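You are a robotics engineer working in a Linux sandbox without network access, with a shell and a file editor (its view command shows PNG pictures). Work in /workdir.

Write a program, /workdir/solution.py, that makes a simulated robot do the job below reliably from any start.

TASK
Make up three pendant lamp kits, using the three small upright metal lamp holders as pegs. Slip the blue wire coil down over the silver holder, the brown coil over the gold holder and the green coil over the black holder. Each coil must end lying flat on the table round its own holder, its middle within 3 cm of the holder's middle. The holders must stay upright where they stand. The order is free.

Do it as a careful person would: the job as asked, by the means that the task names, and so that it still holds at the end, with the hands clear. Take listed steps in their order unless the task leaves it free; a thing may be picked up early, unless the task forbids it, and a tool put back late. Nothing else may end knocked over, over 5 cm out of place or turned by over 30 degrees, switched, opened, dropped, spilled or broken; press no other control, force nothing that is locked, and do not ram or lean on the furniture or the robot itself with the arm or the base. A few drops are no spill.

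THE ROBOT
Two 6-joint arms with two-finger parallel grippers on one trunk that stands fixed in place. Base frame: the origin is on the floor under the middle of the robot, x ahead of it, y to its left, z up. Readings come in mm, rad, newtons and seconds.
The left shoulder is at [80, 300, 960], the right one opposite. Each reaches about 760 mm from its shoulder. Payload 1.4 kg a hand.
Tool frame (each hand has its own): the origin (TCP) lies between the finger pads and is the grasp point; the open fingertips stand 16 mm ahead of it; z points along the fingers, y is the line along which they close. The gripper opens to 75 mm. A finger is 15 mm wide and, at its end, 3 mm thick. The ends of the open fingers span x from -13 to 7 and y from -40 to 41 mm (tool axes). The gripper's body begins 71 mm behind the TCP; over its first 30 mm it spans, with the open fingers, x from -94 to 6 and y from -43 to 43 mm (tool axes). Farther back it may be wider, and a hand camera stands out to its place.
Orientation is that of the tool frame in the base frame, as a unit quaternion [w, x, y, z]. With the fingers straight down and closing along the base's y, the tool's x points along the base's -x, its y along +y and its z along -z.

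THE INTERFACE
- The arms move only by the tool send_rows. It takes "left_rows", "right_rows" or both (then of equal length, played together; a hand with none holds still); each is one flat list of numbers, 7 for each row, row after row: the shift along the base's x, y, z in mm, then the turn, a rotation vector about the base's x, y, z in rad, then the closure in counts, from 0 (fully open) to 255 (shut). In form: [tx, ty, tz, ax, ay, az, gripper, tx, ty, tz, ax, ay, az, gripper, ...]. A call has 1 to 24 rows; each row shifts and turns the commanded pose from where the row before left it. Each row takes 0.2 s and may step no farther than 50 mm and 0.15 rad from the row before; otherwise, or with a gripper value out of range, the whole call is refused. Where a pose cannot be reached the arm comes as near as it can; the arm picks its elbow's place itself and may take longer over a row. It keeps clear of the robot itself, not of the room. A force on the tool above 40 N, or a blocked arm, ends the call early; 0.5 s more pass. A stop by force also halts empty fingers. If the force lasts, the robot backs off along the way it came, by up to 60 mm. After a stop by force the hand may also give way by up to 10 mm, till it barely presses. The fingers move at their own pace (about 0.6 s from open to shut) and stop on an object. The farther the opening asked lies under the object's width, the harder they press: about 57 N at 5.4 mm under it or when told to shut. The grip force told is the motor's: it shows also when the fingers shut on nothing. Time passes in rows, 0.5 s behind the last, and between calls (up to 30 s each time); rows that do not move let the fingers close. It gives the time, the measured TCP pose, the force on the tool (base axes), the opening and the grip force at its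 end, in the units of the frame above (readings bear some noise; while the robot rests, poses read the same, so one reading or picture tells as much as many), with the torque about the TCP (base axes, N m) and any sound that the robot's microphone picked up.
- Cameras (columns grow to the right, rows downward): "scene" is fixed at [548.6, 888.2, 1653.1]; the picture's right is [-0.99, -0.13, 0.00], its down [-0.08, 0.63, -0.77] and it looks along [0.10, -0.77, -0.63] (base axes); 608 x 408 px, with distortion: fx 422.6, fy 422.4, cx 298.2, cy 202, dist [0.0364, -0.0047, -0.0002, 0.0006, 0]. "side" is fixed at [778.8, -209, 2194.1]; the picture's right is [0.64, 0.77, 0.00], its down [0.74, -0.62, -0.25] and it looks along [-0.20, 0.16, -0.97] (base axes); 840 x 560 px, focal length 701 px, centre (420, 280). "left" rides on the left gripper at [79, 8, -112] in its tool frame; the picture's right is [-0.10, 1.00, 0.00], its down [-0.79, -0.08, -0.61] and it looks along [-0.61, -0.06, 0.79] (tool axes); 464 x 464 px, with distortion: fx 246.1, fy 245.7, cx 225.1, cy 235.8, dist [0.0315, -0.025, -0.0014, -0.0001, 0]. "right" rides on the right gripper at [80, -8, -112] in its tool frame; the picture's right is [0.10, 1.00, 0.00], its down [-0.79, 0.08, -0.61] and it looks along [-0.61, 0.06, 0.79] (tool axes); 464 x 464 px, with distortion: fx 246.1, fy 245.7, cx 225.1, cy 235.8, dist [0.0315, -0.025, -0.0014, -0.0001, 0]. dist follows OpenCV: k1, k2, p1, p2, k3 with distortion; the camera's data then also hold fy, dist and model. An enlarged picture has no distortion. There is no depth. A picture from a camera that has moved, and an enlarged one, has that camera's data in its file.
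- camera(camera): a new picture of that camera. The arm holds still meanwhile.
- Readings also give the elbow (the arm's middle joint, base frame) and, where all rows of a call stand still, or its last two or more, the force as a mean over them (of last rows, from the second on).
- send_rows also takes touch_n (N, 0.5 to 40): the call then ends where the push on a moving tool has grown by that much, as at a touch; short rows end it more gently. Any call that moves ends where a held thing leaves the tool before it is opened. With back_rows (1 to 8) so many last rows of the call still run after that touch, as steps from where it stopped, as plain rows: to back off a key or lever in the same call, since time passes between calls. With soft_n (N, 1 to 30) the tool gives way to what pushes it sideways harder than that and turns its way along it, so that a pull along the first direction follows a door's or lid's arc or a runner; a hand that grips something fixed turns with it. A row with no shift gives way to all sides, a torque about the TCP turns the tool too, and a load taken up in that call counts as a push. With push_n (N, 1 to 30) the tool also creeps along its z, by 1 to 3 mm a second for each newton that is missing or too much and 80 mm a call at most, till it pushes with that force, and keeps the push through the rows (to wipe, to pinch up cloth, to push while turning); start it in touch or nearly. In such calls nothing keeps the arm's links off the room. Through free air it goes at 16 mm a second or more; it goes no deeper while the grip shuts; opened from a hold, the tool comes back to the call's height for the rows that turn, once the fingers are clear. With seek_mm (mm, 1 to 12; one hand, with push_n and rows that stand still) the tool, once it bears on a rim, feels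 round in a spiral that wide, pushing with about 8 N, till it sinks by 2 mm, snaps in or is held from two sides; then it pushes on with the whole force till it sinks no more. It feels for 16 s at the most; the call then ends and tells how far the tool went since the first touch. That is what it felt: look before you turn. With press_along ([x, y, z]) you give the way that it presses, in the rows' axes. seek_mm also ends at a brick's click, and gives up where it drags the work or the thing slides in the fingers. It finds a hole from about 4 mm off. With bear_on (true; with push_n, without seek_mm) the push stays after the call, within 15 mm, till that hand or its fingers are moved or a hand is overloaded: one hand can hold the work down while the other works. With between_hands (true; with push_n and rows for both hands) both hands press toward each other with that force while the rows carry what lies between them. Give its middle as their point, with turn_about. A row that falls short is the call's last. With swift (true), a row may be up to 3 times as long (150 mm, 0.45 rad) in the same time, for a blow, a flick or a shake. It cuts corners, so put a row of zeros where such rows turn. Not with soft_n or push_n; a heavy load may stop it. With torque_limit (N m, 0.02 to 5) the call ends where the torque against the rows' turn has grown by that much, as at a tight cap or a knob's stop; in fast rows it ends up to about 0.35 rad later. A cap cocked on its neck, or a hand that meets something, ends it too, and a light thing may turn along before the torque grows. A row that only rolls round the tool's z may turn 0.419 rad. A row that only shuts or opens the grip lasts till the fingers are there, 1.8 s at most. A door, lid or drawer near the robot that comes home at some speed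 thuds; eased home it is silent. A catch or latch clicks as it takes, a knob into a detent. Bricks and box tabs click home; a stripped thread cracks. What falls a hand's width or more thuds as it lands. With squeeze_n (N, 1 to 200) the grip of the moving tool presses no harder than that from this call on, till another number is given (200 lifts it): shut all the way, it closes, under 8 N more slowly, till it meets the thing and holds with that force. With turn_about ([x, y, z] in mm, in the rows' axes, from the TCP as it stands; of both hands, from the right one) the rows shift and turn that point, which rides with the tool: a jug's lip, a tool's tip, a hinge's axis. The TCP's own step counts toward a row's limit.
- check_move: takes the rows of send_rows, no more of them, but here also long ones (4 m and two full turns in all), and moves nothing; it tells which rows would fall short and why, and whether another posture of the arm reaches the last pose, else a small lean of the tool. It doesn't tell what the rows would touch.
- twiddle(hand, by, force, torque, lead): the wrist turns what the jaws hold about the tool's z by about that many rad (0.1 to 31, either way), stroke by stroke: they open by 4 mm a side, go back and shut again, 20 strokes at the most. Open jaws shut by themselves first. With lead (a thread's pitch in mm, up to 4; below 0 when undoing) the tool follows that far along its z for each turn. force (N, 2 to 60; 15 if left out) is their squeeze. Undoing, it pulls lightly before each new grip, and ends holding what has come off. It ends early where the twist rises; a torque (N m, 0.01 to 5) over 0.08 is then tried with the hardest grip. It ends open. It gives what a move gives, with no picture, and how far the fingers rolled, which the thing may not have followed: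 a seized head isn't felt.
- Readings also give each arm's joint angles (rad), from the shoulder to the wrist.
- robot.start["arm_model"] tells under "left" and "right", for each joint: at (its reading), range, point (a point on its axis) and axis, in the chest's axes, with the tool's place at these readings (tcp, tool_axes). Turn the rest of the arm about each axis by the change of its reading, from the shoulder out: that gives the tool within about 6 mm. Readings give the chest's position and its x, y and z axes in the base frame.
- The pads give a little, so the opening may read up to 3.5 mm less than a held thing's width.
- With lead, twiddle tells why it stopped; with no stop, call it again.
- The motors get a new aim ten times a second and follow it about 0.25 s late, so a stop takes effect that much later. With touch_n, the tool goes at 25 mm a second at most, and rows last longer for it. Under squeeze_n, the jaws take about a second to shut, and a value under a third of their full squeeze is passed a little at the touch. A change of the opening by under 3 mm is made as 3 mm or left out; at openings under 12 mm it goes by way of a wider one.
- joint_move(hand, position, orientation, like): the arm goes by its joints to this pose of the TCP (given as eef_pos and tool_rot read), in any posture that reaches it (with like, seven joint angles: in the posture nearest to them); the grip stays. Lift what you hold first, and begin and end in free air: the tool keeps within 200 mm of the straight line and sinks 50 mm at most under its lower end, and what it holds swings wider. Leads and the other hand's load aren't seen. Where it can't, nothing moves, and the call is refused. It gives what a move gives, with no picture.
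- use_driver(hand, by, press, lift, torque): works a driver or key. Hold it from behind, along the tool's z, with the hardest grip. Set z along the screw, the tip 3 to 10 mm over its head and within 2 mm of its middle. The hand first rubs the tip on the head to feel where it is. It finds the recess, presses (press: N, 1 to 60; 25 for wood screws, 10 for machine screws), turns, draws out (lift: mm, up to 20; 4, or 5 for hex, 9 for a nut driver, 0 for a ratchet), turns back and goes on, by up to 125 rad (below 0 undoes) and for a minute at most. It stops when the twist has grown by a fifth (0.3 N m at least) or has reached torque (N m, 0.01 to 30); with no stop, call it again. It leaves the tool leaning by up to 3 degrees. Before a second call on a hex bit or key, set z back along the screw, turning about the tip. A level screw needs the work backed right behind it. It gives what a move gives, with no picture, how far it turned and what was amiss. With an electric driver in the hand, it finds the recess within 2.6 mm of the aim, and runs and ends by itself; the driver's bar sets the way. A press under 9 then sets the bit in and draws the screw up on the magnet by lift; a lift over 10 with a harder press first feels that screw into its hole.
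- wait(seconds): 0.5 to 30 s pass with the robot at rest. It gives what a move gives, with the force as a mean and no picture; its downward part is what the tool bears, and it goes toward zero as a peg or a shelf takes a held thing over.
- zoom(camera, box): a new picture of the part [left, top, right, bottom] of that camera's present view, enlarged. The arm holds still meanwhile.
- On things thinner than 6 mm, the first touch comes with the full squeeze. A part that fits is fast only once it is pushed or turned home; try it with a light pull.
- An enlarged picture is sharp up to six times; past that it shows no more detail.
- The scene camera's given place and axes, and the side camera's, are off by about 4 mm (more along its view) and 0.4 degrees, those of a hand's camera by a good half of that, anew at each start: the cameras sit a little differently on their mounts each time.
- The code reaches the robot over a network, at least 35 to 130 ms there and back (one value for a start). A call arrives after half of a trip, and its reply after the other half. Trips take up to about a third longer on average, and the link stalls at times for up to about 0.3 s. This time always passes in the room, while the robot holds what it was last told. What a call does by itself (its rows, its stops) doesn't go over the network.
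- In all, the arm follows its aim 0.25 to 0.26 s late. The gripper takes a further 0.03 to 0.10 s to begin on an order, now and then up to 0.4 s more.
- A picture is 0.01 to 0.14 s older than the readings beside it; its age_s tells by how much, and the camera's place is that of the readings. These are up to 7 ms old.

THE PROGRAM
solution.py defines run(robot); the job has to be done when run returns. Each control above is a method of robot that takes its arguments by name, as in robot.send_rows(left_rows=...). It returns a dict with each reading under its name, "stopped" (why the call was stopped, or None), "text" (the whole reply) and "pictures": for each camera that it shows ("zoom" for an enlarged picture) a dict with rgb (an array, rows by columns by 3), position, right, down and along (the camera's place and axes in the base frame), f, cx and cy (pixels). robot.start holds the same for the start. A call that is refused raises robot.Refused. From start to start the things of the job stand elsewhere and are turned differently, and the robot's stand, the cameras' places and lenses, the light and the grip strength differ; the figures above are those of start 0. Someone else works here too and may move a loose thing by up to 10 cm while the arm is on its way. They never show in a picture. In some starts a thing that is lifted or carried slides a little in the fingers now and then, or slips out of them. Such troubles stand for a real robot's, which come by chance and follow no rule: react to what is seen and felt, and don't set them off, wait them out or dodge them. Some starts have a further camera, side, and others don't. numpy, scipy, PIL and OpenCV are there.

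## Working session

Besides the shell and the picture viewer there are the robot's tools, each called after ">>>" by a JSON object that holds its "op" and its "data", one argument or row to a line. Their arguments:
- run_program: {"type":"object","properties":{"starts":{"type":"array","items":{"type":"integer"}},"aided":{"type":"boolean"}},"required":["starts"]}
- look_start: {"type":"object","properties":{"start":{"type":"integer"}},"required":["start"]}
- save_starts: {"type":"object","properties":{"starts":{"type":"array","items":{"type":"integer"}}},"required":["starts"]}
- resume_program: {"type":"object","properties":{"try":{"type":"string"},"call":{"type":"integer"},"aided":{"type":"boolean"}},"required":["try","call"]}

Start 0 reads:
time: 0.0
left_eef_pos: [306.2, 299.9, 885.6]
left_tool_rot: [0.002, 0.005, 1.0, 0.003]
left_wrist_force: [0.2, -0.4, 0.6]
left_ft_torque: [-0.01, 0.0, -0.01]
left_finger_gap: 74.9
left_grasp_force: 0.1
left_joint angles: [0.005, 0.136, 0.0, 2.063, 0.939, 1.576, -0.005]
left_elbow: [116.1, 299.7, 1222.0]
right_eef_pos: [307.4, -297.5, 884.6]
right_tool_rot: [0.004, -0.005, 1.0, 0.004]
right_wrist_force: [-0.3, -0.1, 0.0]
right_ft_torque: [0.03, -0.02, 0.0]
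right_finger_gap: 74.9
right_grasp_force: 0.1
right_joint angles: [0.005, 0.138, 0.0, 2.065, 0.93, 1.562, -0.005]
right_elbow: [116.0, -299.9, 1221.1]
chest position: [0.0, 0.1, 959.9]
chest axes: [[1.0, 0.0, 0.0], [0.0, 1.0, 0.0], [0.0, 0.0, 1.0]]
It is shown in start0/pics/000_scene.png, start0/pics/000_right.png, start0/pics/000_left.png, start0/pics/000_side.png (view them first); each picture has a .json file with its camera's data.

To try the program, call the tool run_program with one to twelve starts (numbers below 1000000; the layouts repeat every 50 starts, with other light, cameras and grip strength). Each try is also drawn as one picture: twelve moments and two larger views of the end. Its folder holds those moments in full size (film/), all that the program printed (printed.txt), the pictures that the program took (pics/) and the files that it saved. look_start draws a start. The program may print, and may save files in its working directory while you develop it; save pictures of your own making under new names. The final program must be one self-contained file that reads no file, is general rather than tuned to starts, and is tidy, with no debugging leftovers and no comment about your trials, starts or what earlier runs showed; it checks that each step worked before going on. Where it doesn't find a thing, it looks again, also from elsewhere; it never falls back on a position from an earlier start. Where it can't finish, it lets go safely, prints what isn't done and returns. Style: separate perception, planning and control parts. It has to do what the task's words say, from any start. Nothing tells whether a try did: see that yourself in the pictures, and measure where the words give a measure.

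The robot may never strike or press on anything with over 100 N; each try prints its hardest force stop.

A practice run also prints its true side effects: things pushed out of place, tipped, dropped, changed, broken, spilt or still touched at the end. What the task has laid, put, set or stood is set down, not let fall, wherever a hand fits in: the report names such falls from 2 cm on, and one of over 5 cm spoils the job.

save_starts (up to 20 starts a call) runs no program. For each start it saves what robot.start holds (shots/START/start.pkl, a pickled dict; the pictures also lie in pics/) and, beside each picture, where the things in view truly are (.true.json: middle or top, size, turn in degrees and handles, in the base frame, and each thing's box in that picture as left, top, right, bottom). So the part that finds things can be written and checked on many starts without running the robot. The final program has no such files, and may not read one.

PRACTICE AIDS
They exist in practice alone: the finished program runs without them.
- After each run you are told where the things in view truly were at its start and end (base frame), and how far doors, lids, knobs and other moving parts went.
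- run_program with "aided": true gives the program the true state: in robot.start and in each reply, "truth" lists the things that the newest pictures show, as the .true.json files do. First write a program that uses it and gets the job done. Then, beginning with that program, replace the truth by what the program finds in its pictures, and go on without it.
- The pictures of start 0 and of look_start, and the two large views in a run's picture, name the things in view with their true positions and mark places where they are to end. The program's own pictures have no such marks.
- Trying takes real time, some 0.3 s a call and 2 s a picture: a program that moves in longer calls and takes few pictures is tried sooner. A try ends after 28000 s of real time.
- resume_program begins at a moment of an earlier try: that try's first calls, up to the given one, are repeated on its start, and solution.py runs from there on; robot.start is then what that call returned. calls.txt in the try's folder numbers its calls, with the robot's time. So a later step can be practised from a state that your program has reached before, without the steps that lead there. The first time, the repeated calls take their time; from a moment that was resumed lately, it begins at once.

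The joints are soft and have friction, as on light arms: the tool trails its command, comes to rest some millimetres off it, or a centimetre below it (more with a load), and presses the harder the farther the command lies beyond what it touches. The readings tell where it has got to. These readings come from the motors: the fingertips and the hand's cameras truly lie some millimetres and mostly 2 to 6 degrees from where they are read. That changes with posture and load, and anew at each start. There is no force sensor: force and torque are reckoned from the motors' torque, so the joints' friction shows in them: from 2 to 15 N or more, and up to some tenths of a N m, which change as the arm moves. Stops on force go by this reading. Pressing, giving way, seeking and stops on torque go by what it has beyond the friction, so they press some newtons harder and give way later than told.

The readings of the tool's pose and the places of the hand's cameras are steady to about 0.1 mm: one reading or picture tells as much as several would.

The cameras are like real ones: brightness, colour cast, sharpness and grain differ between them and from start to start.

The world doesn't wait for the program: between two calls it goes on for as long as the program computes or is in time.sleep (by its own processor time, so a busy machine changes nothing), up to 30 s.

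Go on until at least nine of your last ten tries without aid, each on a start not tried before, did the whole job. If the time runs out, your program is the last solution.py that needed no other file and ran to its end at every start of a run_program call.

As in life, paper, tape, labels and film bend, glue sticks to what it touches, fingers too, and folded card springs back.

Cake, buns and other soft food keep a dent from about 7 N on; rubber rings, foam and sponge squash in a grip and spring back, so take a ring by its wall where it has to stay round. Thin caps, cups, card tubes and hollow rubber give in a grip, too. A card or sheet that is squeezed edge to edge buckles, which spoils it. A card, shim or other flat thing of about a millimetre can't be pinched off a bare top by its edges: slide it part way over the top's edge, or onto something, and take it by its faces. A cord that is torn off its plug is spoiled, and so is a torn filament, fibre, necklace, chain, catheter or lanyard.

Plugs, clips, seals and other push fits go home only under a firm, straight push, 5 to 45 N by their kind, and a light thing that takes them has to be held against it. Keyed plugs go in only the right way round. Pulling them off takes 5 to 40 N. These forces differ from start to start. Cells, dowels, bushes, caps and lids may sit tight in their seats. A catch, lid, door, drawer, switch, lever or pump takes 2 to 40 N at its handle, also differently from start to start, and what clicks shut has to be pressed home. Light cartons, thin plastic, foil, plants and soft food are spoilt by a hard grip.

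```bash
cd /workdir && ls -laR . | head -60 && cat start0/pics/*.json; nproc; free -g; python3 -V
```

```text
.:
total 16
drwxr-xr-x  4 agent agent 4096 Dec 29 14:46 .
drwxr-xr-x 22 root  root  4096 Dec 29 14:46 ..
drwxr-xr-x  2 agent agent 4096 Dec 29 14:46 pics
drwxr-xr-x  3 agent agent 4096 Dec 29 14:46 start0

./pics:
total 8
drwxr-xr-x 2 agent agent 4096 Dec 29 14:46 .
drwxr-xr-x 4 agent agent 4096 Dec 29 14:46 ..

./start0:
total 12
drwxr-xr-x 3 agent agent 4096 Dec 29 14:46 .
drwxr-xr-x 4 agent agent 4096 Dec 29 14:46 ..
drwxr-xr-x 2 agent agent 4096 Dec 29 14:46 pics

./start0/pics:
total 1752
drwxr-xr-x 2 agent agent   4096 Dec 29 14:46 .
drwxr-xr-x 3 agent agent   4096 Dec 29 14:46 ..
-rw-r--r-- 1 agent agent    275 Jan  1  1970 000_left.json
-rw-r--r-- 1 agent agent 296200 Jan  1  1970 000_left.png
-rw-r--r-- 1 agent agent    273 Jan  1  1970 000_right.json
-rw-r--r-- 1 agent agent 323393 Jan  1  1970 000_right.png
-rw-r--r-- 1 agent agent    275 Jan  1  1970 000_scene.json
-rw-r--r-- 1 agent agent 379176 Jan  1  1970 000_scene.png
-rw-r--r-- 1 agent agent    193 Jan  1  1970 000_side.json
-rw-r--r-- 1 agent agent 764613 Jan  1  1970 000_side.png
{"position": [226.0, 307.8, 997.3], "right": [0.1085, 0.9941, 0.0059], "down": [0.7834, -0.0892, 0.6151], "along": [0.6119, -0.0621, -0.7884], "f": 246.1, "cx": 225.1, "cy": 235.8, "fy": 245.7, "dist": [0.0315, -0.025, -0.0014, -0.0001, 0], "model": "radial", "age_s": 0.053}{"position": [226.9, -307.1, 995.9], "right": [-0.1085, 0.9941, 0.007], "down": [0.7803, 0.0807, 0.6201], "along": [0.616, 0.0728, -0.7844], "f": 246.1, "cx": 225.1, "cy": 235.8, "fy": 245.7, "dist": [0.0315, -0.025, -0.0014, -0.0001, 0], "model": "radial", "age_s": 0.021}{"position": [548.6, 888.2, 1653.1], "right": [-0.9915, -0.1299, 0.0], "down":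 [-0.0821, 0.627, -0.7746], "along": [0.1006, -0.7681, -0.6324], "f": 422.6, "cx": 298.2, "cy": 202.0, "fy": 422.4, "dist": [0.0364, -0.0047, -0.0002, 0.0006, 0], "model": "radial", "age_s": 0.042}{"position": [778.8, -209.0, 2194.1], "right": [0.638, 0.7701, 0.0], "down": [0.7448, -0.6171, -0.254], "along": [-0.1956, 0.162, -0.9672], "f": 701.2, "cx": 420.0, "cy": 280.0, "age_s": 0.035}2
               total        used        free      shared  buff/cache   available
Mem:               3           0           3           0           0           3
Swap:              0           0           0
Python 3.13.15
```

View /workdir/start0/pics/000_scene.png

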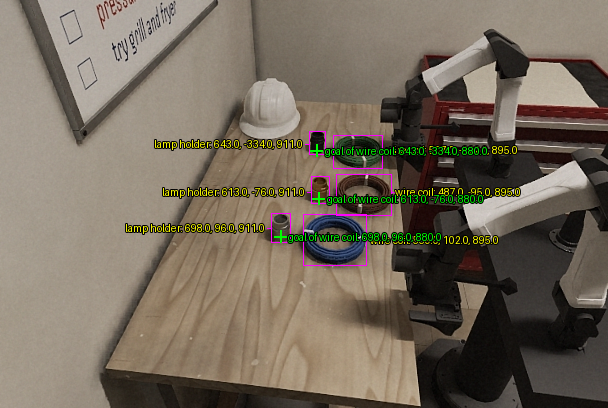

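View /workdir/start0/pics/000_side.png

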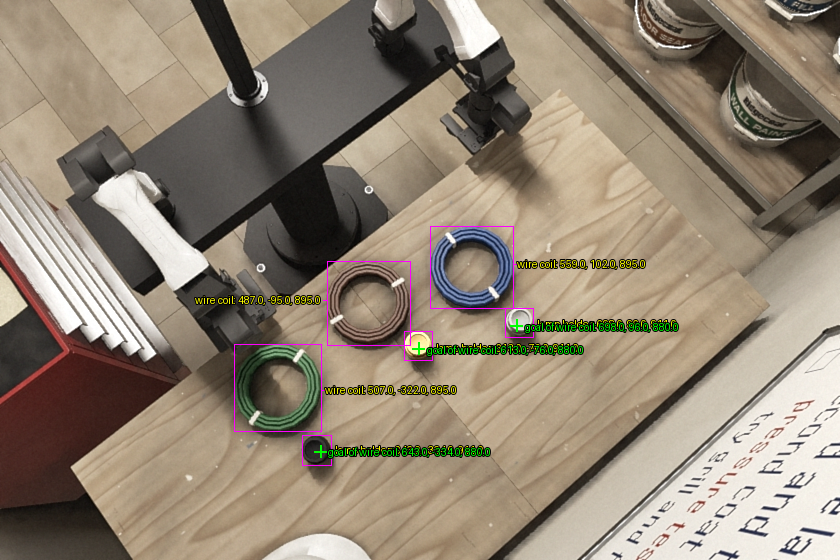

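View /workdir/start0/pics/000_left.png

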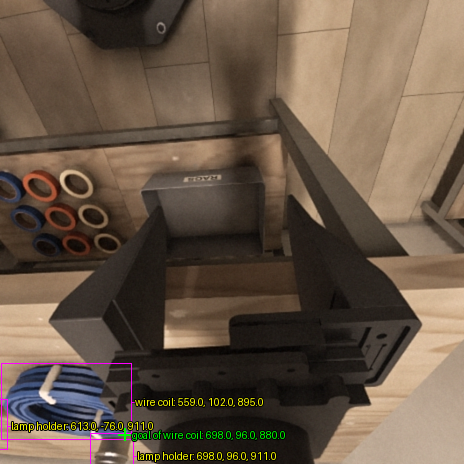

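View /workdir/start0/pics/000_right.png

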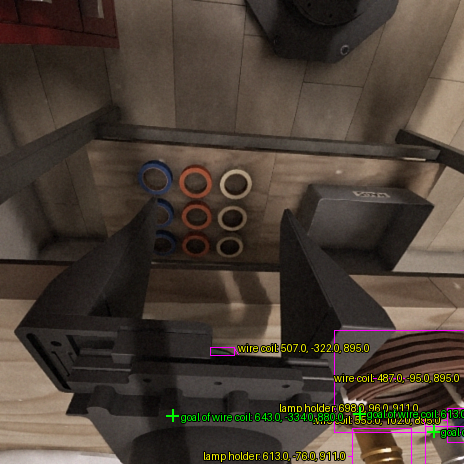

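>>> {"op": "save_starts", "data": {
  "starts": [0,1,2,3,4,5,6,7,8,9,10,11,12,13,14,15,16,17,18,19]
}}

```text
shots/0: start.pkl, pics/000_scene.true.json, pics/000_right.true.json, pics/000_left.true.json, pics/000_side.true.json
shots/1: start.pkl, pics/000_scene.true.json, pics/000_right.true.json, pics/000_left.true.json, pics/000_side.true.json
shots/2: start.pkl, pics/000_scene.true.json, pics/000_right.true.json, pics/000_left.true.json, pics/000_side.true.json
shots/3: start.pkl, pics/000_scene.true.json, pics/000_right.true.json, pics/000_left.true.json, pics/000_side.true.json
shots/4: start.pkl, pics/000_scene.true.json, pics/000_right.true.json, pics/000_left.true.json, pics/000_side.true.json
shots/5: start.pkl, pics/000_scene.true.json, pics/000_right.true.json, pics/000_left.true.json, pics/000_side.true.json
shots/6: start.pkl, pics/000_scene.true.json, pics/000_right.true.json, pics/000_left.true.json, pics/000_side.true.json
shots/7: start.pkl, pics/000_scene.true.json, pics/000_right.true.json, pics/000_left.true.json, pics/000_side.true.json
shots/8: start.pkl, pics/000_scene.true.json, pics/000_right.true.json, pics/000_left.true.json, pics/000_side.true.json
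shots/9: start.pkl, pics/000_scene.true.json, pics/000_right.true.json, pics/000_left.true.json, pics/000_side.true.json
shots/10: start.pkl, pics/000_scene.true.json, pics/000_right.true.json, pics/000_left.true.json, pics/000_side.true.json
shots/11: start.pkl, pics/000_scene.true.json, pics/000_right.true.json, pics/000_left.true.json, pics/000_side.true.json
shots/12: start.pkl, pics/000_scene.true.json, pics/000_right.true.json, pics/000_left.true.json, pics/000_side.true.json
shots/13: start.pkl, pics/000_scene.true.json, pics/000_right.true.json, pics/000_left.true.json, pics/000_side.true.json
shots/14: start.pkl, pics/000_scene.true.json, pics/000_right.true.json, pics/000_left.true.json, pics/000_side.true.json
shots/15: start.pkl, pics/000_scene.true.json, pics/000_right.true.json, pics/000_left.true.json, pics/000_side.true.json
shots/16: start.pkl, pics/000_scene.true.json, pics/000_right.true.json, pics/000_left.true.json, pics/000_side.true.json
shots/17: start.pkl, pics/000_scene.true.json, pics/000_right.true.json, pics/000_left.true.json, pics/000_side.true.json
shots/18: start.pkl, pics/000_scene.true.json, pics/000_right.true.json, pics/000_left.true.json, pics/000_side.true.json
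shots/19: start.pkl, pics/000_scene.true.json, pics/000_right.true.json, pics/000_left.true.json, pics/000_side.true.json
```

```bash
cd /workdir && ls shots/0 shots/0/pics shots/1/pics; cat shots/0/pics/000_scene.true.json; echo; python3 -c "
import pickle
d=pickle.load(open('shots/0/start.pkl','rb'))
for k,v in d.items():
    if k=='pictures':
        for c,p in v.items(): print(c,{a:(b if a!='rgb' else b.shape) for a,b in p.items()})
    else: print(k,repr(v))
"; pip list 2>/dev/null
```

```text
shots/0:
pics
start.pkl

shots/0/pics:
000_left.json
000_left.png
000_left.true.json
000_right.json
000_right.png
000_right.true.json
000_scene.json
000_scene.png
000_scene.true.json
000_side.json
000_side.png
000_side.true.json

shots/1/pics:
000_left.json
000_left.png
000_left.true.json
000_right.json
000_right.png
000_right.true.json
000_scene.json
000_scene.png
000_scene.true.json
000_side.json
000_side.png
000_side.true.json
{"time_s": 0.0, "things": [{"name": "wire coil", "centre": [559.0, 102.0, 895.0], "size": [158.0, 158.0, 31.0], "yaw": 177.0, "tilt": 0, "foot_top_z": [880.0, 911.0], "box": [303, 214, 366, 265]}, {"name": "store table", "top": [680.0, -100.0, 880.0], "size": [1160.0, 560.0], "yaw": -90.0}, {"name": "wire coil", "centre": [487.0, -95.0, 895.0], "size": [158.0, 158.0, 31.0], "yaw": -98.0, "tilt": 0, "foot_top_z": [880.0, 911.0], "box": [336, 174, 391, 215]}, {"name": "wire coil", "centre": [507.0, -322.0, 895.0], "size": [158.0, 158.0, 31.0], "yaw": 107.0, "tilt": 0, "foot_top_z": [880.0, 911.0], "box": [333, 135, 382, 168]}, {"name": "lamp holder", "centre": [643.0, -334.0, 911.0], "size": [44.0, 44.0, 62.0], "yaw": -180.0, "tilt": 0, "foot_top_z": [880.0, 942.0], "box": [309, 131, 325, 154]}, {"name": "lamp holder", "centre": [613.0, -76.0, 911.0],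 "size": [44.0, 44.0, 62.0], "yaw": -180.0, "tilt": 0, "foot_top_z": [880.0, 942.0], "box": [311, 176, 329, 203]}, {"name": "lamp holder", "centre": [698.0, 96.0, 911.0], "size": [44.0, 44.0, 62.0], "yaw": -180.0, "tilt": 0, "foot_top_z": [880.0, 942.0], "box": [271, 213, 290, 242]}]}
stopped None
text 'time: 0.0\nleft_eef_pos: [306.2, 299.9, 885.6]\nleft_tool_rot: [0.002, 0.005, 1.0, 0.003]\nleft_wrist_force: [0.2, -0.4, 0.6]\nleft_ft_torque: [-0.01, 0.0, -0.01]\nleft_finger_gap: 74.9\nleft_grasp_force: 0.1\nleft_joint angles: [0.005, 0.136, 0.0, 2.063, 0.939, 1.576, -0.005]\nleft_elbow: [116.1, 299.7, 1222.0]\nright_eef_pos: [307.4, -297.5, 884.6]\nright_tool_rot: [0.004, -0.005, 1.0, 0.004]\nright_wrist_force: [-0.3, -0.1, 0.0]\nright_ft_torque: [0.03, -0.02, 0.0]\nright_finger_gap: 74.9\nright_grasp_force: 0.1\nright_joint angles: [0.005, 0.138, 0.0, 2.065, 0.93, 1.562, -0.005]\nright_elbow: [116.0, -299.9, 1221.1]\nchest position: [0.0, 0.1, 959.9]\nchest axes: [[1.0, 0.0, 0.0], [0.0, 1.0, 0.0], [0.0, 0.0, 1.0]]'
time 0.0
left_eef_pos [306.2, 299.9, 885.6]
left_tool_rot [0.002, 0.005, 1.0, 0.003]
left_wrist_force [0.2, -0.4, 0.6]
left_ft_torque [-0.01, 0.0, -0.01]
left_finger_gap 74.9
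left_grasp_force 0.1
left_joint angles [0.005, 0.136, 0.0, 2.063, 0.939, 1.576, -0.005]
left_elbow [116.1, 299.7, 1222.0]
right_eef_pos [307.4, -297.5, 884.6]
right_tool_rot [0.004, -0.005, 1.0, 0.004]
right_wrist_force [-0.3, -0.1, 0.0]
right_ft_torque [0.03, -0.02, 0.0]
right_finger_gap 74.9
right_grasp_force 0.1
right_joint angles [0.005, 0.138, 0.0, 2.065, 0.93, 1.562, -0.005]
right_elbow [116.0, -299.9, 1221.1]
chest position [0.0, 0.1, 959.9]
chest axes [[1.0, 0.0, 0.0], [0.0, 1.0, 0.0], [0.0, 0.0, 1.0]]
scene {'position': array([ 548.6,  888.2, 1653.1]), 'right': array([-0.9915, -0.1299,  0.    ]), 'down': array([-0.0821,  0.627 , -0.7746]), 'along': array([ 0.1006, -0.7681, -0.6324]), 'f': 422.6, 'cx': 298.2, 'cy': 202.0, 'fy': 422.4, 'dist': array([ 0.0364, -0.0047, -0.0002,  0.0006,  0.    ]), 'model': 'radial', 'age_s': 0.042, 'rgb': (408, 608, 3)}
right {'position': array([ 226.9, -307.1,  995.9]), 'right': array([-0.1085,  0.9941,  0.007 ]), 'down': array([0.7803, 0.0807, 0.6201]), 'along': array([ 0.616 ,  0.0728, -0.7844]), 'f': 246.1, 'cx': 225.1, 'cy': 235.8, 'fy': 245.7, 'dist': array([ 0.0315, -0.025 , -0.0014, -0.0001,  0.    ]), 'model': 'radial', 'age_s': 0.021, 'rgb': (464, 464, 3)}
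left {'position': array([226. , 307.8, 997.3]), 'right': array([0.1085, 0.9941, 0.0059]), 'down': array([ 0.7834, -0.0892,  0.6151]), 'along': array([ 0.6119, -0.0621, -0.7884]), 'f': 246.1, 'cx': 225.1, 'cy': 235.8, 'fy': 245.7, 'dist': array([ 0.0315, -0.025 , -0.0014, -0.0001,  0.    ]), 'model': 'radial', 'age_s': 0.053, 'rgb': (464, 464, 3)}
side {'position': array([ 778.8, -209. , 2194.1]), 'right': array([0.638 , 0.7701, 0.    ]), 'down': array([ 0.7448, -0.6171, -0.254 ]), 'along': array([-0.1956,  0.162 , -0.9672]), 'f': 701.2, 'cx': 420.0, 'cy': 280.0, 'age_s': 0.035, 'rgb': (560, 840, 3)}
arm_model {'left': {'at': [0.00524, 0.13683, 0.0, 2.06246, 0.93881, 1.57621, -0.00593], 'range': [[-2.58309, 3.01942], [-1.53589, 2.05949], [0.0, 0.0], [0.03491, 3.05433], [-1.53589, 1.53589], [0.03491, 3.10669], [-2.05949, 2.05949]], 'point': [[60.0, 300.0, -40.9], [80.0, 299.9, 0.0], [80.0, 299.9, 0.0], [116.0, 299.7, 261.5], [349.5, 298.5, 166.0], [389.2, 298.3, 92.2], [349.9, 298.7, 56.7]], 'axis': [[0.0, 0.0, -1.0], [0.0052, 1.0, 0.0], [0.0, 0.0, 0.0], [0.0052, 1.0, 0.0], [0.0052, 1.0, 0.0], [1.0, -0.0052, 0.0036], [-0.0036, -0.0053, 1.0]], 'slides': [False, False, False, False, False, False, False], 'tcp': [306.3, 299.9, -74.4], 'tool_axes': [[-0.9999, 0.0111, -0.0035], [0.0111, 0.9999, 0.0054], [0.0036, 0.0053, -1.0]]}, 'right': {'at': [0.00524, 0.13788, 0.0, 2.06438, 0.93061, 1.56277, -0.00593], 'range': [[-2.58309, 3.01942], [-1.53589, 2.05949], [0.0, 0.0], [0.03491, 3.05433], [-1.53589, 1.53589], [0.03491, 3.10669], [-2.05949, 2.05949]], 'point': [[60.0, -300.0, -40.9], [80.0, -299.9, 0.0], [80.0, -299.9, 0.0], [116.3, -299.7, 261.5], [349.4, -298.5, 165.3], [389.6, -298.3, 91.6], [350.4, -298.2, 56.0]], 'axis': [[0.0, 0.0, 1.0], [-0.0053, 1.0, 0.0], [0.0, 0.0, 0.0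], [-0.0053, 1.0, 0.0], [-0.0053, 1.0, 0.0], [-1.0, -0.0053, -0.0087], [0.0086, 0.008, -0.9999]], 'slides': [False, False, False, False, False, False, False], 'tcp': [307.5, -297.6, -75.4], 'tool_axes': [[-0.9999, -0.0111, -0.0087], [-0.0112, 0.9999, 0.0079], [0.0086, 0.008, -0.9999]]}}
```

```bash
cd /workdir && python3 -c "
import pickle,json
for s in range(20):
    d=pickle.load(open(f'shots/{s}/start.pkl','rb'))
    print(s,list(d['pictures']),d['left_eef_pos'],d['right_eef_pos'],d.get('chest position'), d['pictures']['scene']['position'], d['pictures']['scene']['rgb'].shape, d['pictures']['scene']['f'])
    t=json.load(open(f'shots/{s}/pics/000_scene.true.json'))
    for o in (t if isinstance(t,list) else t['things']): print('   ',{k:v for k,v in o.items() if k!='box'})
"
```

```text
0 ['scene', 'right', 'left', 'side'] [306.2, 299.9, 885.6] [307.4, -297.5, 884.6] [0.0, 0.1, 959.9] [ 548.6  888.2 1653.1] (408, 608, 3) 422.6
    {'name': 'wire coil', 'centre': [559.0, 102.0, 895.0], 'size': [158.0, 158.0, 31.0], 'yaw': 177.0, 'tilt': 0, 'foot_top_z': [880.0, 911.0]}
    {'name': 'store table', 'top': [680.0, -100.0, 880.0], 'size': [1160.0, 560.0], 'yaw': -90.0}
    {'name': 'wire coil', 'centre': [487.0, -95.0, 895.0], 'size': [158.0, 158.0, 31.0], 'yaw': -98.0, 'tilt': 0, 'foot_top_z': [880.0, 911.0]}
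    {'name': 'wire coil', 'centre': [507.0, -322.0, 895.0], 'size': [158.0, 158.0, 31.0], 'yaw': 107.0, 'tilt': 0, 'foot_top_z': [880.0, 911.0]}
    {'name': 'lamp holder', 'centre': [643.0, -334.0, 911.0], 'size': [44.0, 44.0, 62.0], 'yaw': -180.0, 'tilt': 0, 'foot_top_z': [880.0, 942.0]}
    {'name': 'lamp holder', 'centre': [613.0, -76.0, 911.0], 'size': [44.0, 44.0, 62.0], 'yaw': -180.0, 'tilt': 0, 'foot_top_z': [880.0, 942.0]}
    {'name': 'lamp holder', 'centre': [698.0, 96.0, 911.0], 'size': [44.0, 44.0, 62.0], 'yaw': -180.0, 'tilt': 0, 'foot_top_z': [880.0, 942.0]}
1 ['scene', 'right', 'left', 'side'] [303.9, 302.6, 885.3] [307.1, -301.6, 884.6] [0.1, 0.1, 960.1] [ 505.9 -827.2 1943.6] (408, 608, 3) 347.2
    {'name': 'wire coil', 'centre': [508.0, 239.0, 895.0], 'size': [158.0, 158.0, 31.0], 'yaw': 0.0, 'tilt': 0, 'foot_top_z': [880.0, 911.0]}
    {'name': 'store table', 'top': [680.0, -100.0, 880.0], 'size': [1160.0, 560.0], 'yaw': -90.0}
    {'name': 'wire coil', 'centre': [564.0, 26.0, 895.0], 'size': [158.0, 158.0, 31.0], 'yaw': -147.0, 'tilt': 0, 'foot_top_z': [880.0, 911.0]}
    {'name': 'wire coil', 'centre': [505.0, -320.0, 895.0], 'size': [158.0, 158.0, 31.0], 'yaw': -21.0, 'tilt': 0, 'foot_top_z': [880.0, 911.0]}
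    {'name': 'lamp holder', 'centre': [627.0, 225.0, 911.0], 'size': [44.0, 44.0, 62.0], 'yaw': -180.0, 'tilt': 0, 'foot_top_z': [880.0, 942.0]}
    {'name': 'lamp holder', 'centre': [681.0, -362.0, 911.0], 'size': [44.0, 44.0, 62.0], 'yaw': -180.0, 'tilt': 0, 'foot_top_z': [880.0, 942.0]}
2 ['scene', 'right', 'left', 'side'] [306.2, 299.1, 885.5] [306.9, -300.3, 884.7] [0.1, -0.0, 960.0] [ 395.3 -820.3 1894.2] (408, 608, 3) 335.6
    {'name': 'wire coil', 'centre': [464.0, 222.0, 895.0], 'size': [158.0, 158.0, 31.0], 'yaw': -93.0, 'tilt': 0, 'foot_top_z': [880.0, 911.0]}
    {'name': 'store table', 'top': [630.0, -50.0, 880.0], 'size': [1160.0, 560.0], 'yaw': -90.0}
    {'name': 'wire coil', 'centre': [488.0, -32.0, 895.0], 'size': [158.0, 158.0, 31.0], 'yaw': -167.0, 'tilt': 0, 'foot_top_z': [880.0, 911.0]}
    {'name': 'wire coil', 'centre': [477.0, -256.0, 895.0], 'size': [158.0, 158.0, 31.0], 'yaw': 73.0, 'tilt': 0, 'foot_top_z': [880.0, 911.0]}
    {'name': 'lamp holder', 'centre': [626.0, -379.0, 911.0], 'size': [44.0, 44.0, 62.0], 'yaw': -180.0, 'tilt': 0, 'foot_top_z': [880.0, 942.0]}
    {'name': 'lamp holder', 'centre': [722.0, 321.0, 911.0], 'size': [44.0, 44.0, 62.0], 'yaw': -180.0, 'tilt': 0, 'foot_top_z': [880.0, 942.0]}
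3 ['scene', 'right', 'left', 'side'] [305.4, 300.7, 885.3] [306.2, -299.9, 884.0] [-0.1, -0.1, 960.0] [ 754.  1080.9 1985.8] (408, 608, 3) 524.8
    {'name': 'wire coil', 'centre': [521.0, 274.0, 895.0], 'size': [158.0, 158.0, 31.0], 'yaw': 60.0, 'tilt': 0, 'foot_top_z': [880.0, 911.0]}
    {'name': 'store table', 'top': [680.0, -100.0, 880.0], 'size': [1160.0, 560.0], 'yaw': -90.0}
    {'name': 'wire coil', 'centre': [467.0, -84.0, 895.0], 'size': [158.0, 158.0, 31.0], 'yaw': 99.0, 'tilt': 0, 'foot_top_z': [880.0, 911.0]}
    {'name': 'wire coil', 'centre': [452.0, -311.0, 895.0], 'size': [158.0, 158.0, 31.0], 'yaw': -19.0, 'tilt': 0, 'foot_top_z': [880.0, 911.0]}
    {'name': 'lamp holder', 'centre': [627.0, -77.0, 911.0], 'size': [44.0, 44.0, 62.0], 'yaw': -180.0, 'tilt': 0, 'foot_top_z': [880.0, 942.0]}
    {'name': 'lamp holder', 'centre': [749.0, 253.0, 911.0], 'size': [44.0, 44.0, 62.0], 'yaw': -180.0, 'tilt': 0, 'foot_top_z': [880.0, 942.0]}
4 ['scene', 'right', 'left', 'side'] [306.3, 301.4, 884.5] [308.4, -302.3, 884.4] [-0.0, -0.1, 960.1] [ 836.2  585.8 1995.3] (408, 608, 3) 329.8
    {'name': 'wire coil', 'centre': [475.0, 300.0, 895.0], 'size': [158.0, 158.0, 31.0], 'yaw': -172.0, 'tilt': 0, 'foot_top_z': [880.0, 911.0]}
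    {'name': 'store table', 'top': [680.0, -50.0, 880.0], 'size': [1160.0, 560.0], 'yaw': -90.0}
    {'name': 'wire coil', 'centre': [512.0, -13.0, 895.0], 'size': [158.0, 158.0, 31.0], 'yaw': -171.0, 'tilt': 0, 'foot_top_z': [880.0, 911.0]}
    {'name': 'wire coil', 'centre': [533.0, -256.0, 895.0], 'size': [158.0, 158.0, 31.0], 'yaw': 109.0, 'tilt': 0, 'foot_top_z': [880.0, 911.0]}
    {'name': 'lamp holder', 'centre': [610.0, 278.0, 911.0], 'size': [44.0, 44.0, 62.0], 'yaw': -180.0, 'tilt': 0, 'foot_top_z': [880.0, 942.0]}
    {'name': 'lamp holder', 'centre': [733.0, -230.0, 911.0], 'size': [44.0, 44.0, 62.0], 'yaw': -180.0, 'tilt': 0, 'foot_top_z': [880.0, 942.0]}
5 ['scene', 'right', 'left', 'side'] [306.4, 298.9, 889.0] [306.0, -300.3, 884.3] [0.1, -0.0, 960.2] [  37.7 -826.2 1741.2] (408, 608, 3) 364.1
    {'name': 'wire coil', 'centre': [463.0, 214.0, 895.0], 'size': [158.0, 158.0, 31.0], 'yaw': 104.0, 'tilt': 0, 'foot_top_z': [880.0, 911.0]}
    {'name': 'store table', 'top': [630.0, -50.0, 880.0], 'size': [1160.0, 560.0], 'yaw': -90.0}
    {'name': 'wire coil', 'centre': [442.0, 3.0, 895.0], 'size': [158.0, 158.0, 31.0], 'yaw': -87.0, 'tilt': 0, 'foot_top_z': [880.0, 911.0]}
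    {'name': 'wire coil', 'centre': [465.0, -282.0, 895.0], 'size': [158.0, 158.0, 31.0], 'yaw': 89.0, 'tilt': 0, 'foot_top_z': [880.0, 911.0]}
    {'name': 'lamp holder', 'centre': [620.0, -366.0, 911.0], 'size': [44.0, 44.0, 62.0], 'yaw': -180.0, 'tilt': 0, 'foot_top_z': [880.0, 942.0]}
    {'name': 'lamp holder', 'centre': [673.0, 212.0, 911.0], 'size': [44.0, 44.0, 62.0], 'yaw': -180.0, 'tilt': 0, 'foot_top_z': [880.0, 942.0]}
    {'name': 'lamp holder', 'centre': [580.0, 33.0, 911.0], 'size': [44.0, 44.0, 62.0], 'yaw': -180.0, 'tilt': 0, 'foot_top_z': [880.0, 942.0]}
6 ['scene', 'right', 'left', 'side'] [306.8, 301.1, 885.1] [306.3, -300.1, 884.4] [0.1, 0.1, 959.9] [-143.6 -850.5 2100.5] (408, 608, 3) 487.0
    {'name': 'wire coil', 'centre': [479.0, 304.0, 895.0], 'size': [158.0, 158.0, 31.0], 'yaw': -59.0, 'tilt': 0, 'foot_top_z': [880.0, 911.0]}
    {'name': 'store table', 'top': [630.0, -50.0, 880.0], 'size': [1160.0, 560.0], 'yaw': -90.0}
    {'name': 'wire coil', 'centre': [544.0, -50.0, 895.0], 'size': [158.0, 158.0, 31.0], 'yaw': -163.0, 'tilt': 0, 'foot_top_z': [880.0, 911.0]}
    {'name': 'wire coil', 'centre': [458.0, -296.0, 895.0], 'size': [158.0, 158.0, 31.0], 'yaw': -85.0, 'tilt': 0, 'foot_top_z': [880.0, 911.0]}
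    {'name': 'lamp holder', 'centre': [690.0, 205.0, 911.0], 'size': [44.0, 44.0, 62.0], 'yaw': -180.0, 'tilt': 0, 'foot_top_z': [880.0, 942.0]}
7 ['scene', 'right', 'left', 'side'] [254.9, 480.9, 885.3] [306.1, -301.9, 884.4] [0.0, 0.1, 960.0] [ 746.   759.9 1854.3] (408, 608, 3) 338.8
    {'name': 'wire coil', 'centre': [466.0, 340.0, 895.0], 'size': [158.0, 158.0, 31.0], 'yaw': -166.0, 'tilt': 0, 'foot_top_z': [880.0, 911.0]}
    {'name': 'store table', 'top': [630.0, -50.0, 880.0], 'size': [1160.0, 560.0], 'yaw': -90.0}
    {'name': 'wire coil', 'centre': [455.0, 98.0, 895.0], 'size': [158.0, 158.0, 31.0], 'yaw': -118.0, 'tilt': 0, 'foot_top_z': [880.0, 911.0]}
    {'name': 'wire coil', 'centre': [496.0, -303.0, 895.0], 'size': [158.0, 158.0, 31.0], 'yaw': 96.0, 'tilt': 0, 'foot_top_z': [880.0, 911.0]}
8 ['scene', 'right', 'left', 'side'] [306.3, 300.1, 885.8] [307.5, -300.6, 885.0] [0.1, 0.2, 960.0] [ 664.5 -854.  1869.1] (408, 608, 3) 372.2
    {'name': 'wire coil', 'centre': [540.0, 209.0, 895.0], 'size': [158.0, 158.0, 31.0], 'yaw': 177.0, 'tilt': 0, 'foot_top_z': [880.0, 911.0]}
    {'name': 'store table', 'top': [680.0, -50.0, 880.0], 'size': [1160.0, 560.0], 'yaw': -90.0}
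    {'name': 'wire coil', 'centre': [543.0, -26.0, 895.0], 'size': [158.0, 158.0, 31.0], 'yaw': 0.0, 'tilt': 0, 'foot_top_z': [880.0, 911.0]}
    {'name': 'wire coil', 'centre': [474.0, -243.0, 895.0], 'size': [158.0, 158.0, 31.0], 'yaw': 53.0, 'tilt': 0, 'foot_top_z': [880.0, 911.0]}
    {'name': 'lamp holder', 'centre': [710.0, -246.0, 911.0], 'size': [44.0, 44.0, 62.0], 'yaw': -180.0, 'tilt': 0, 'foot_top_z': [880.0, 942.0]}
    {'name': 'lamp holder', 'centre': [713.0, 242.0, 911.0], 'size': [44.0, 44.0, 62.0], 'yaw': -180.0, 'tilt': 0, 'foot_top_z': [880.0, 942.0]}
9 ['scene', 'right', 'left', 'side'] [305.7, 303.0, 1032.9] [238.0, -461.6, 1034.5] [0.0, 0.1, 960.0] [ 438.2 -767.8 1952. ] (408, 608, 3) 361.8
    {'name': 'wire coil', 'centre': [415.0, 199.0, 895.0], 'size': [158.0, 158.0, 31.0], 'yaw': 87.0, 'tilt': 0, 'foot_top_z': [880.0, 911.0]}
    {'name': 'store table', 'top': [580.0, -50.0, 880.0], 'size': [1160.0, 560.0], 'yaw': -90.0}
    {'name': 'wire coil', 'centre': [441.0, -15.0, 895.0], 'size': [158.0, 158.0, 31.0], 'yaw': 21.0, 'tilt': 0, 'foot_top_z': [880.0, 911.0]}
    {'name': 'wire coil', 'centre': [410.0, -240.0, 895.0], 'size': [158.0, 158.0, 31.0], 'yaw': 82.0, 'tilt': 0, 'foot_top_z': [880.0, 911.0]}
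    {'name': 'lamp holder', 'centre': [678.0, 227.0, 911.0], 'size': [44.0, 44.0, 62.0], 'yaw': -180.0, 'tilt': 0, 'foot_top_z': [880.0, 942.0]}
    {'name': 'lamp holder', 'centre': [600.0, -11.0, 911.0], 'size': [44.0, 44.0, 62.0], 'yaw': -180.0, 'tilt': 0, 'foot_top_z': [880.0, 942.0]}
10 ['scene', 'right', 'left', 'side'] [261.7, 468.1, 885.7] [299.0, -245.7, 885.1] [0.0, 0.0, 960.2] [ -98.6  594.3 1776. ] (408, 608, 3) 396.9
    {'name': 'wire coil', 'centre': [423.0, 232.0, 895.0], 'size': [158.0, 158.0, 31.0], 'yaw': -58.0, 'tilt': 0, 'foot_top_z': [880.0, 911.0]}
    {'name': 'store table', 'top': [630.0, -50.0, 880.0], 'size': [1160.0, 560.0], 'yaw': -90.0}
    {'name': 'wire coil', 'centre': [485.0, -13.0, 895.0], 'size': [158.0, 158.0, 31.0], 'yaw': 76.0, 'tilt': 0, 'foot_top_z': [880.0, 911.0]}
    {'name': 'wire coil', 'centre': [421.0, -244.0, 895.0], 'size': [158.0, 158.0, 31.0], 'yaw': 138.0, 'tilt': 0, 'foot_top_z': [880.0, 911.0]}
    {'name': 'lamp holder', 'centre': [584.0, 319.0, 911.0], 'size': [44.0, 44.0, 62.0], 'yaw': -180.0, 'tilt': 0, 'foot_top_z': [880.0, 942.0]}
11 ['scene', 'right', 'left', 'side'] [306.2, 301.4, 885.3] [306.6, -301.7, 884.5] [-0.1, 0.1, 959.9] [ 105.4  888.8 2143.9] (408, 608, 3) 547.3
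    {'name': 'wire coil', 'centre': [459.0, 277.0, 895.0], 'size': [158.0, 158.0, 31.0], 'yaw': -33.0, 'tilt': 0, 'foot_top_z': [880.0, 911.0]}
    {'name': 'store table', 'top': [680.0, -50.0, 880.0], 'size': [1160.0, 560.0], 'yaw': -90.0}
    {'name': 'wire coil', 'centre': [542.0, -13.0, 895.0], 'size': [158.0, 158.0, 31.0], 'yaw': 96.0, 'tilt': 0, 'foot_top_z': [880.0, 911.0]}
    {'name': 'wire coil', 'centre': [467.0, -275.0, 895.0], 'size': [158.0, 158.0, 31.0], 'yaw': 112.0, 'tilt': 0, 'foot_top_z': [880.0, 911.0]}
    {'name': 'lamp holder', 'centre': [605.0, 270.0, 911.0], 'size': [44.0, 44.0, 62.0], 'yaw': -180.0, 'tilt': 0, 'foot_top_z': [880.0, 942.0]}
    {'name': 'lamp holder', 'centre': [676.0, -241.0, 911.0], 'size': [44.0, 44.0, 62.0], 'yaw': -180.0, 'tilt': 0, 'foot_top_z': [880.0, 942.0]}
12 ['scene', 'right', 'left', 'side'] [305.7, 298.4, 884.8] [305.9, -297.8, 884.4] [-0.0, -0.1, 960.1] [ 684.3 -885.4 1908.7] (408, 608, 3) 378.3
    {'name': 'wire coil', 'centre': [462.0, 221.0, 895.0], 'size': [158.0, 158.0, 31.0], 'yaw': -176.0, 'tilt': 0, 'foot_top_z': [880.0, 911.0]}
    {'name': 'store table', 'top': [680.0, -100.0, 880.0], 'size': [1160.0, 560.0], 'yaw': -90.0}
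    {'name': 'wire coil', 'centre': [519.0, -54.0, 895.0], 'size': [158.0, 158.0, 31.0], 'yaw': -61.0, 'tilt': 0, 'foot_top_z': [880.0, 911.0]}
    {'name': 'wire coil', 'centre': [532.0, -374.0, 895.0], 'size': [158.0, 158.0, 31.0], 'yaw': 163.0, 'tilt': 0, 'foot_top_z': [880.0, 911.0]}
    {'name': 'lamp holder', 'centre': [599.0, 168.0, 911.0], 'size': [44.0, 44.0, 62.0], 'yaw': -180.0, 'tilt': 0, 'foot_top_z': [880.0, 942.0]}
    {'name': 'lamp holder', 'centre': [696.0, -315.0, 911.0], 'size': [44.0, 44.0, 62.0], 'yaw': -180.0, 'tilt': 0, 'foot_top_z': [880.0, 942.0]}
13 ['scene', 'right', 'left', 'side'] [306.0, 299.9, 885.0] [306.5, -298.1, 884.6] [-0.0, 0.1, 960.0] [ -57.2 -635.7 1937.4] (408, 608, 3) 407.0
    {'name': 'wire coil', 'centre': [469.0, 215.0, 895.0], 'size': [158.0, 158.0, 31.0], 'yaw': -80.0, 'tilt': 0, 'foot_top_z': [880.0, 911.0]}
    {'name': 'store table', 'top': [630.0, -150.0, 880.0], 'size': [1160.0, 560.0], 'yaw': -90.0}
    {'name': 'wire coil', 'centre': [398.0, -111.0, 895.0], 'size': [158.0, 158.0, 31.0], 'yaw': -89.0, 'tilt': 0, 'foot_top_z': [880.0, 911.0]}
    {'name': 'wire coil', 'centre': [448.0, -418.0, 895.0], 'size': [158.0, 158.0, 31.0], 'yaw': 164.0, 'tilt': 0, 'foot_top_z': [880.0, 911.0]}
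    {'name': 'lamp holder', 'centre': [571.0, 74.0, 911.0], 'size': [44.0, 44.0, 62.0], 'yaw': -180.0, 'tilt': 0, 'foot_top_z': [880.0, 942.0]}
    {'name': 'lamp holder', 'centre': [727.0, -374.0, 911.0], 'size': [44.0, 44.0, 62.0], 'yaw': -180.0, 'tilt': 0, 'foot_top_z': [880.0, 942.0]}
14 ['scene', 'right', 'left', 'side'] [307.0, 300.1, 884.9] [306.4, -299.9, 884.3] [0.0, -0.1, 960.0] [ 438.9 1434.1 2236. ] (408, 608, 3) 547.3
    {'name': 'wire coil', 'centre': [465.0, 257.0, 895.0], 'size': [158.0, 158.0, 31.0], 'yaw': 96.0, 'tilt': 0, 'foot_top_z': [880.0, 911.0]}
    {'name': 'store table', 'top': [630.0, -50.0, 880.0], 'size': [1160.0, 560.0], 'yaw': -90.0}
    {'name': 'wire coil', 'centre': [497.0, -28.0, 895.0], 'size': [158.0, 158.0, 31.0], 'yaw': 88.0, 'tilt': 0, 'foot_top_z': [880.0, 911.0]}
    {'name': 'wire coil', 'centre': [485.0, -256.0, 895.0], 'size': [158.0, 158.0, 31.0], 'yaw': 158.0, 'tilt': 0, 'foot_top_z': [880.0, 911.0]}
    {'name': 'lamp holder', 'centre': [741.0, -203.0, 911.0], 'size': [44.0, 44.0, 62.0], 'yaw': -180.0, 'tilt': 0, 'foot_top_z': [880.0, 942.0]}
15 ['scene', 'right', 'left', 'side'] [302.8, 299.3, 889.9] [304.2, -300.3, 884.2] [0.0, -0.1, 960.1] [ 829.  -721.8 1956. ] (408, 608, 3) 430.0
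    {'name': 'wire coil', 'centre': [437.0, 231.0, 895.0], 'size': [158.0, 158.0, 31.0], 'yaw': 147.0, 'tilt': 0, 'foot_top_z': [880.0, 911.0]}
    {'name': 'store table', 'top': [630.0, -50.0, 880.0], 'size': [1160.0, 560.0], 'yaw': -90.0}
    {'name': 'wire coil', 'centre': [463.0, -42.0, 895.0], 'size': [158.0, 158.0, 31.0], 'yaw': 138.0, 'tilt': 0, 'foot_top_z': [880.0, 911.0]}
    {'name': 'wire coil', 'centre': [468.0, -299.0, 895.0], 'size': [158.0, 158.0, 31.0], 'yaw': -84.0, 'tilt': 0, 'foot_top_z': [880.0, 911.0]}
    {'name': 'lamp holder', 'centre': [640.0, 227.0, 911.0], 'size': [44.0, 44.0, 62.0], 'yaw': -180.0, 'tilt': 0, 'foot_top_z': [880.0, 942.0]}
    {'name': 'lamp holder', 'centre': [679.0, -212.0, 911.0], 'size': [44.0, 44.0, 62.0], 'yaw': -180.0, 'tilt': 0, 'foot_top_z': [880.0, 942.0]}
16 ['scene', 'right', 'left', 'side'] [307.2, 300.4, 885.0] [306.4, -299.9, 884.1] [0.0, 0.1, 960.1] [ 796.2  618.6 1961.7] (408, 608, 3) 315.3
    {'name': 'wire coil', 'centre': [548.0, 166.0, 895.0], 'size': [158.0, 158.0, 31.0], 'yaw': -93.0, 'tilt': 0, 'foot_top_z': [880.0, 911.0]}
    {'name': 'store table', 'top': [630.0, -50.0, 880.0], 'size': [1160.0, 560.0], 'yaw': -90.0}
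    {'name': 'wire coil', 'centre': [470.0, -32.0, 895.0], 'size': [158.0, 158.0, 31.0], 'yaw': 103.0, 'tilt': 0, 'foot_top_z': [880.0, 911.0]}
    {'name': 'wire coil', 'centre': [430.0, -220.0, 895.0], 'size': [158.0, 158.0, 31.0], 'yaw': -180.0, 'tilt': 0, 'foot_top_z': [880.0, 911.0]}
    {'name': 'lamp holder', 'centre': [538.0, -340.0, 911.0], 'size': [44.0, 44.0, 62.0], 'yaw': -180.0, 'tilt': 0, 'foot_top_z': [880.0, 942.0]}
    {'name': 'lamp holder', 'centre': [672.0, 295.0, 911.0], 'size': [44.0, 44.0, 62.0], 'yaw': -180.0, 'tilt': 0, 'foot_top_z': [880.0, 942.0]}
17 ['scene', 'right', 'left', 'side'] [303.0, 299.8, 886.0] [306.6, -302.6, 884.6] [-0.0, -0.0, 960.1] [ 156.4 -687.2 1961.8] (408, 608, 3) 330.4
    {'name': 'wire coil', 'centre': [529.0, 136.0, 895.0], 'size': [158.0, 158.0, 31.0], 'yaw': 3.0, 'tilt': 0, 'foot_top_z': [880.0, 911.0]}
    {'name': 'store table', 'top': [680.0, -100.0, 880.0], 'size': [1160.0, 560.0], 'yaw': -90.0}
    {'name': 'wire coil', 'centre': [465.0, -66.0, 895.0], 'size': [158.0, 158.0, 31.0], 'yaw': 73.0, 'tilt': 0, 'foot_top_z': [880.0, 911.0]}
    {'name': 'wire coil', 'centre': [463.0, -310.0, 895.0], 'size': [158.0, 158.0, 31.0], 'yaw': 56.0, 'tilt': 0, 'foot_top_z': [880.0, 911.0]}
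    {'name': 'lamp holder', 'centre': [609.0, -403.0, 911.0], 'size': [44.0, 44.0, 62.0], 'yaw': -180.0, 'tilt': 0, 'foot_top_z': [880.0, 942.0]}
    {'name': 'lamp holder', 'centre': [709.0, 317.0, 911.0], 'size': [44.0, 44.0, 62.0], 'yaw': -180.0, 'tilt': 0, 'foot_top_z': [880.0, 942.0]}
    {'name': 'lamp holder', 'centre': [656.0, -66.0, 911.0], 'size': [44.0, 44.0, 62.0], 'yaw': -180.0, 'tilt': 0, 'foot_top_z': [880.0, 942.0]}
18 ['scene', 'right', 'left', 'side'] [305.8, 302.2, 884.7] [306.5, -297.5, 884.4] [-0.1, 0.0, 960.1] [ 585.8 -792.9 1986.4] (408, 608, 3) 355.6
    {'name': 'wire coil', 'centre': [504.0, 265.0, 895.0], 'size': [158.0, 158.0, 31.0], 'yaw': -95.0, 'tilt': 0, 'foot_top_z': [880.0, 911.0]}
    {'name': 'store table', 'top': [680.0, -100.0, 880.0], 'size': [1160.0, 560.0], 'yaw': -90.0}
    {'name': 'wire coil', 'centre': [476.0, 11.0, 895.0], 'size': [158.0, 158.0, 31.0], 'yaw': 175.0, 'tilt': 0, 'foot_top_z': [880.0, 911.0]}
    {'name': 'wire coil', 'centre': [477.0, -371.0, 895.0], 'size': [158.0, 158.0, 31.0], 'yaw': -31.0, 'tilt': 0, 'foot_top_z': [880.0, 911.0]}
    {'name': 'lamp holder', 'centre': [652.0, -379.0, 911.0], 'size': [44.0, 44.0, 62.0], 'yaw': -180.0, 'tilt': 0, 'foot_top_z': [880.0, 942.0]}
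    {'name': 'lamp holder', 'centre': [689.0, 139.0, 911.0], 'size': [44.0, 44.0, 62.0], 'yaw': -180.0, 'tilt': 0, 'foot_top_z': [880.0, 942.0]}
19 ['scene', 'right', 'left', 'side'] [308.3, 302.1, 884.6] [304.7, -299.9, 883.7] [0.1, -0.2, 959.8] [ 536.9 -792.4 1997.3] (408, 608, 3) 347.8
    {'name': 'wire coil', 'centre': [441.0, 153.0, 895.0], 'size': [158.0, 158.0, 31.0], 'yaw': 85.0, 'tilt': 0, 'foot_top_z': [880.0, 911.0]}
    {'name': 'store table', 'top': [680.0, -100.0, 880.0], 'size': [1160.0, 560.0], 'yaw': -90.0}
    {'name': 'wire coil', 'centre': [459.0, -63.0, 895.0], 'size': [158.0, 158.0, 31.0], 'yaw': 24.0, 'tilt': 0, 'foot_top_z': [880.0, 911.0]}
    {'name': 'wire coil', 'centre': [512.0, -273.0, 895.0], 'size': [158.0, 158.0, 31.0], 'yaw': 168.0, 'tilt': 0, 'foot_top_z': [880.0, 911.0]}
    {'name': 'lamp holder', 'centre': [592.0, 270.0, 911.0], 'size': [44.0, 44.0, 62.0], 'yaw': -180.0, 'tilt': 0, 'foot_top_z': [880.0, 942.0]}
    {'name': 'lamp holder', 'centre': [649.0, -372.0, 911.0], 'size': [44.0, 44.0, 62.0], 'yaw': -180.0, 'tilt': 0, 'foot_top_z': [880.0, 942.0]}
```

```bash
cd /workdir && mkdir -p dev && cat > dev/montage.py <<'E'
import pickle,sys,numpy as np,cv2
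from PIL import Image
def montage(ims,cols,path,labels=None):
    h=max(i.shape[0] for i in ims); w=max(i.shape[1] for i in ims)
    rows=(len(ims)+cols-1)//cols
    M=np.zeros((rows*h,cols*w,3),np.uint8)
    for k,i in enumerate(ims):
        i=np.ascontiguousarray(i).copy()
        if labels: cv2.putText(i,str(labels[k]),(4,16),cv2.FONT_HERSHEY_SIMPLEX,0.55,(255,255,0),2)
        M[k//cols*h:k//cols*h+i.shape[0],k%cols*w:k%cols*w+i.shape[1]]=i
    Image.fromarray(M).save(path)
if __name__=='__main__':
    cam=sys.argv[1]; ss=[int(a) for a in sys.argv[3:]]
    ims=[pickle.load(open(f'shots/{s}/start.pkl','rb'))['pictures'][cam]['rgb'] for s in ss]
    montage(ims,3,sys.argv[2],ss)
E
python3 dev/montage.py scene dev/m1.png 1 2 3 4 5 6 7 8 9; python3 dev/montage.py scene dev/m2.png 10 11 12 13 14 15 16 17 18; python3 dev/montage.py side dev/m3.png 1 2 3 4 5 6; python3 -m pip list 2>/dev/null; python3 -c "import cv2,scipy,numpy;print(cv2.__version__,scipy.__version__,numpy.__version__)"
```

```text
4.12.0 1.16.1 2.3.5
```

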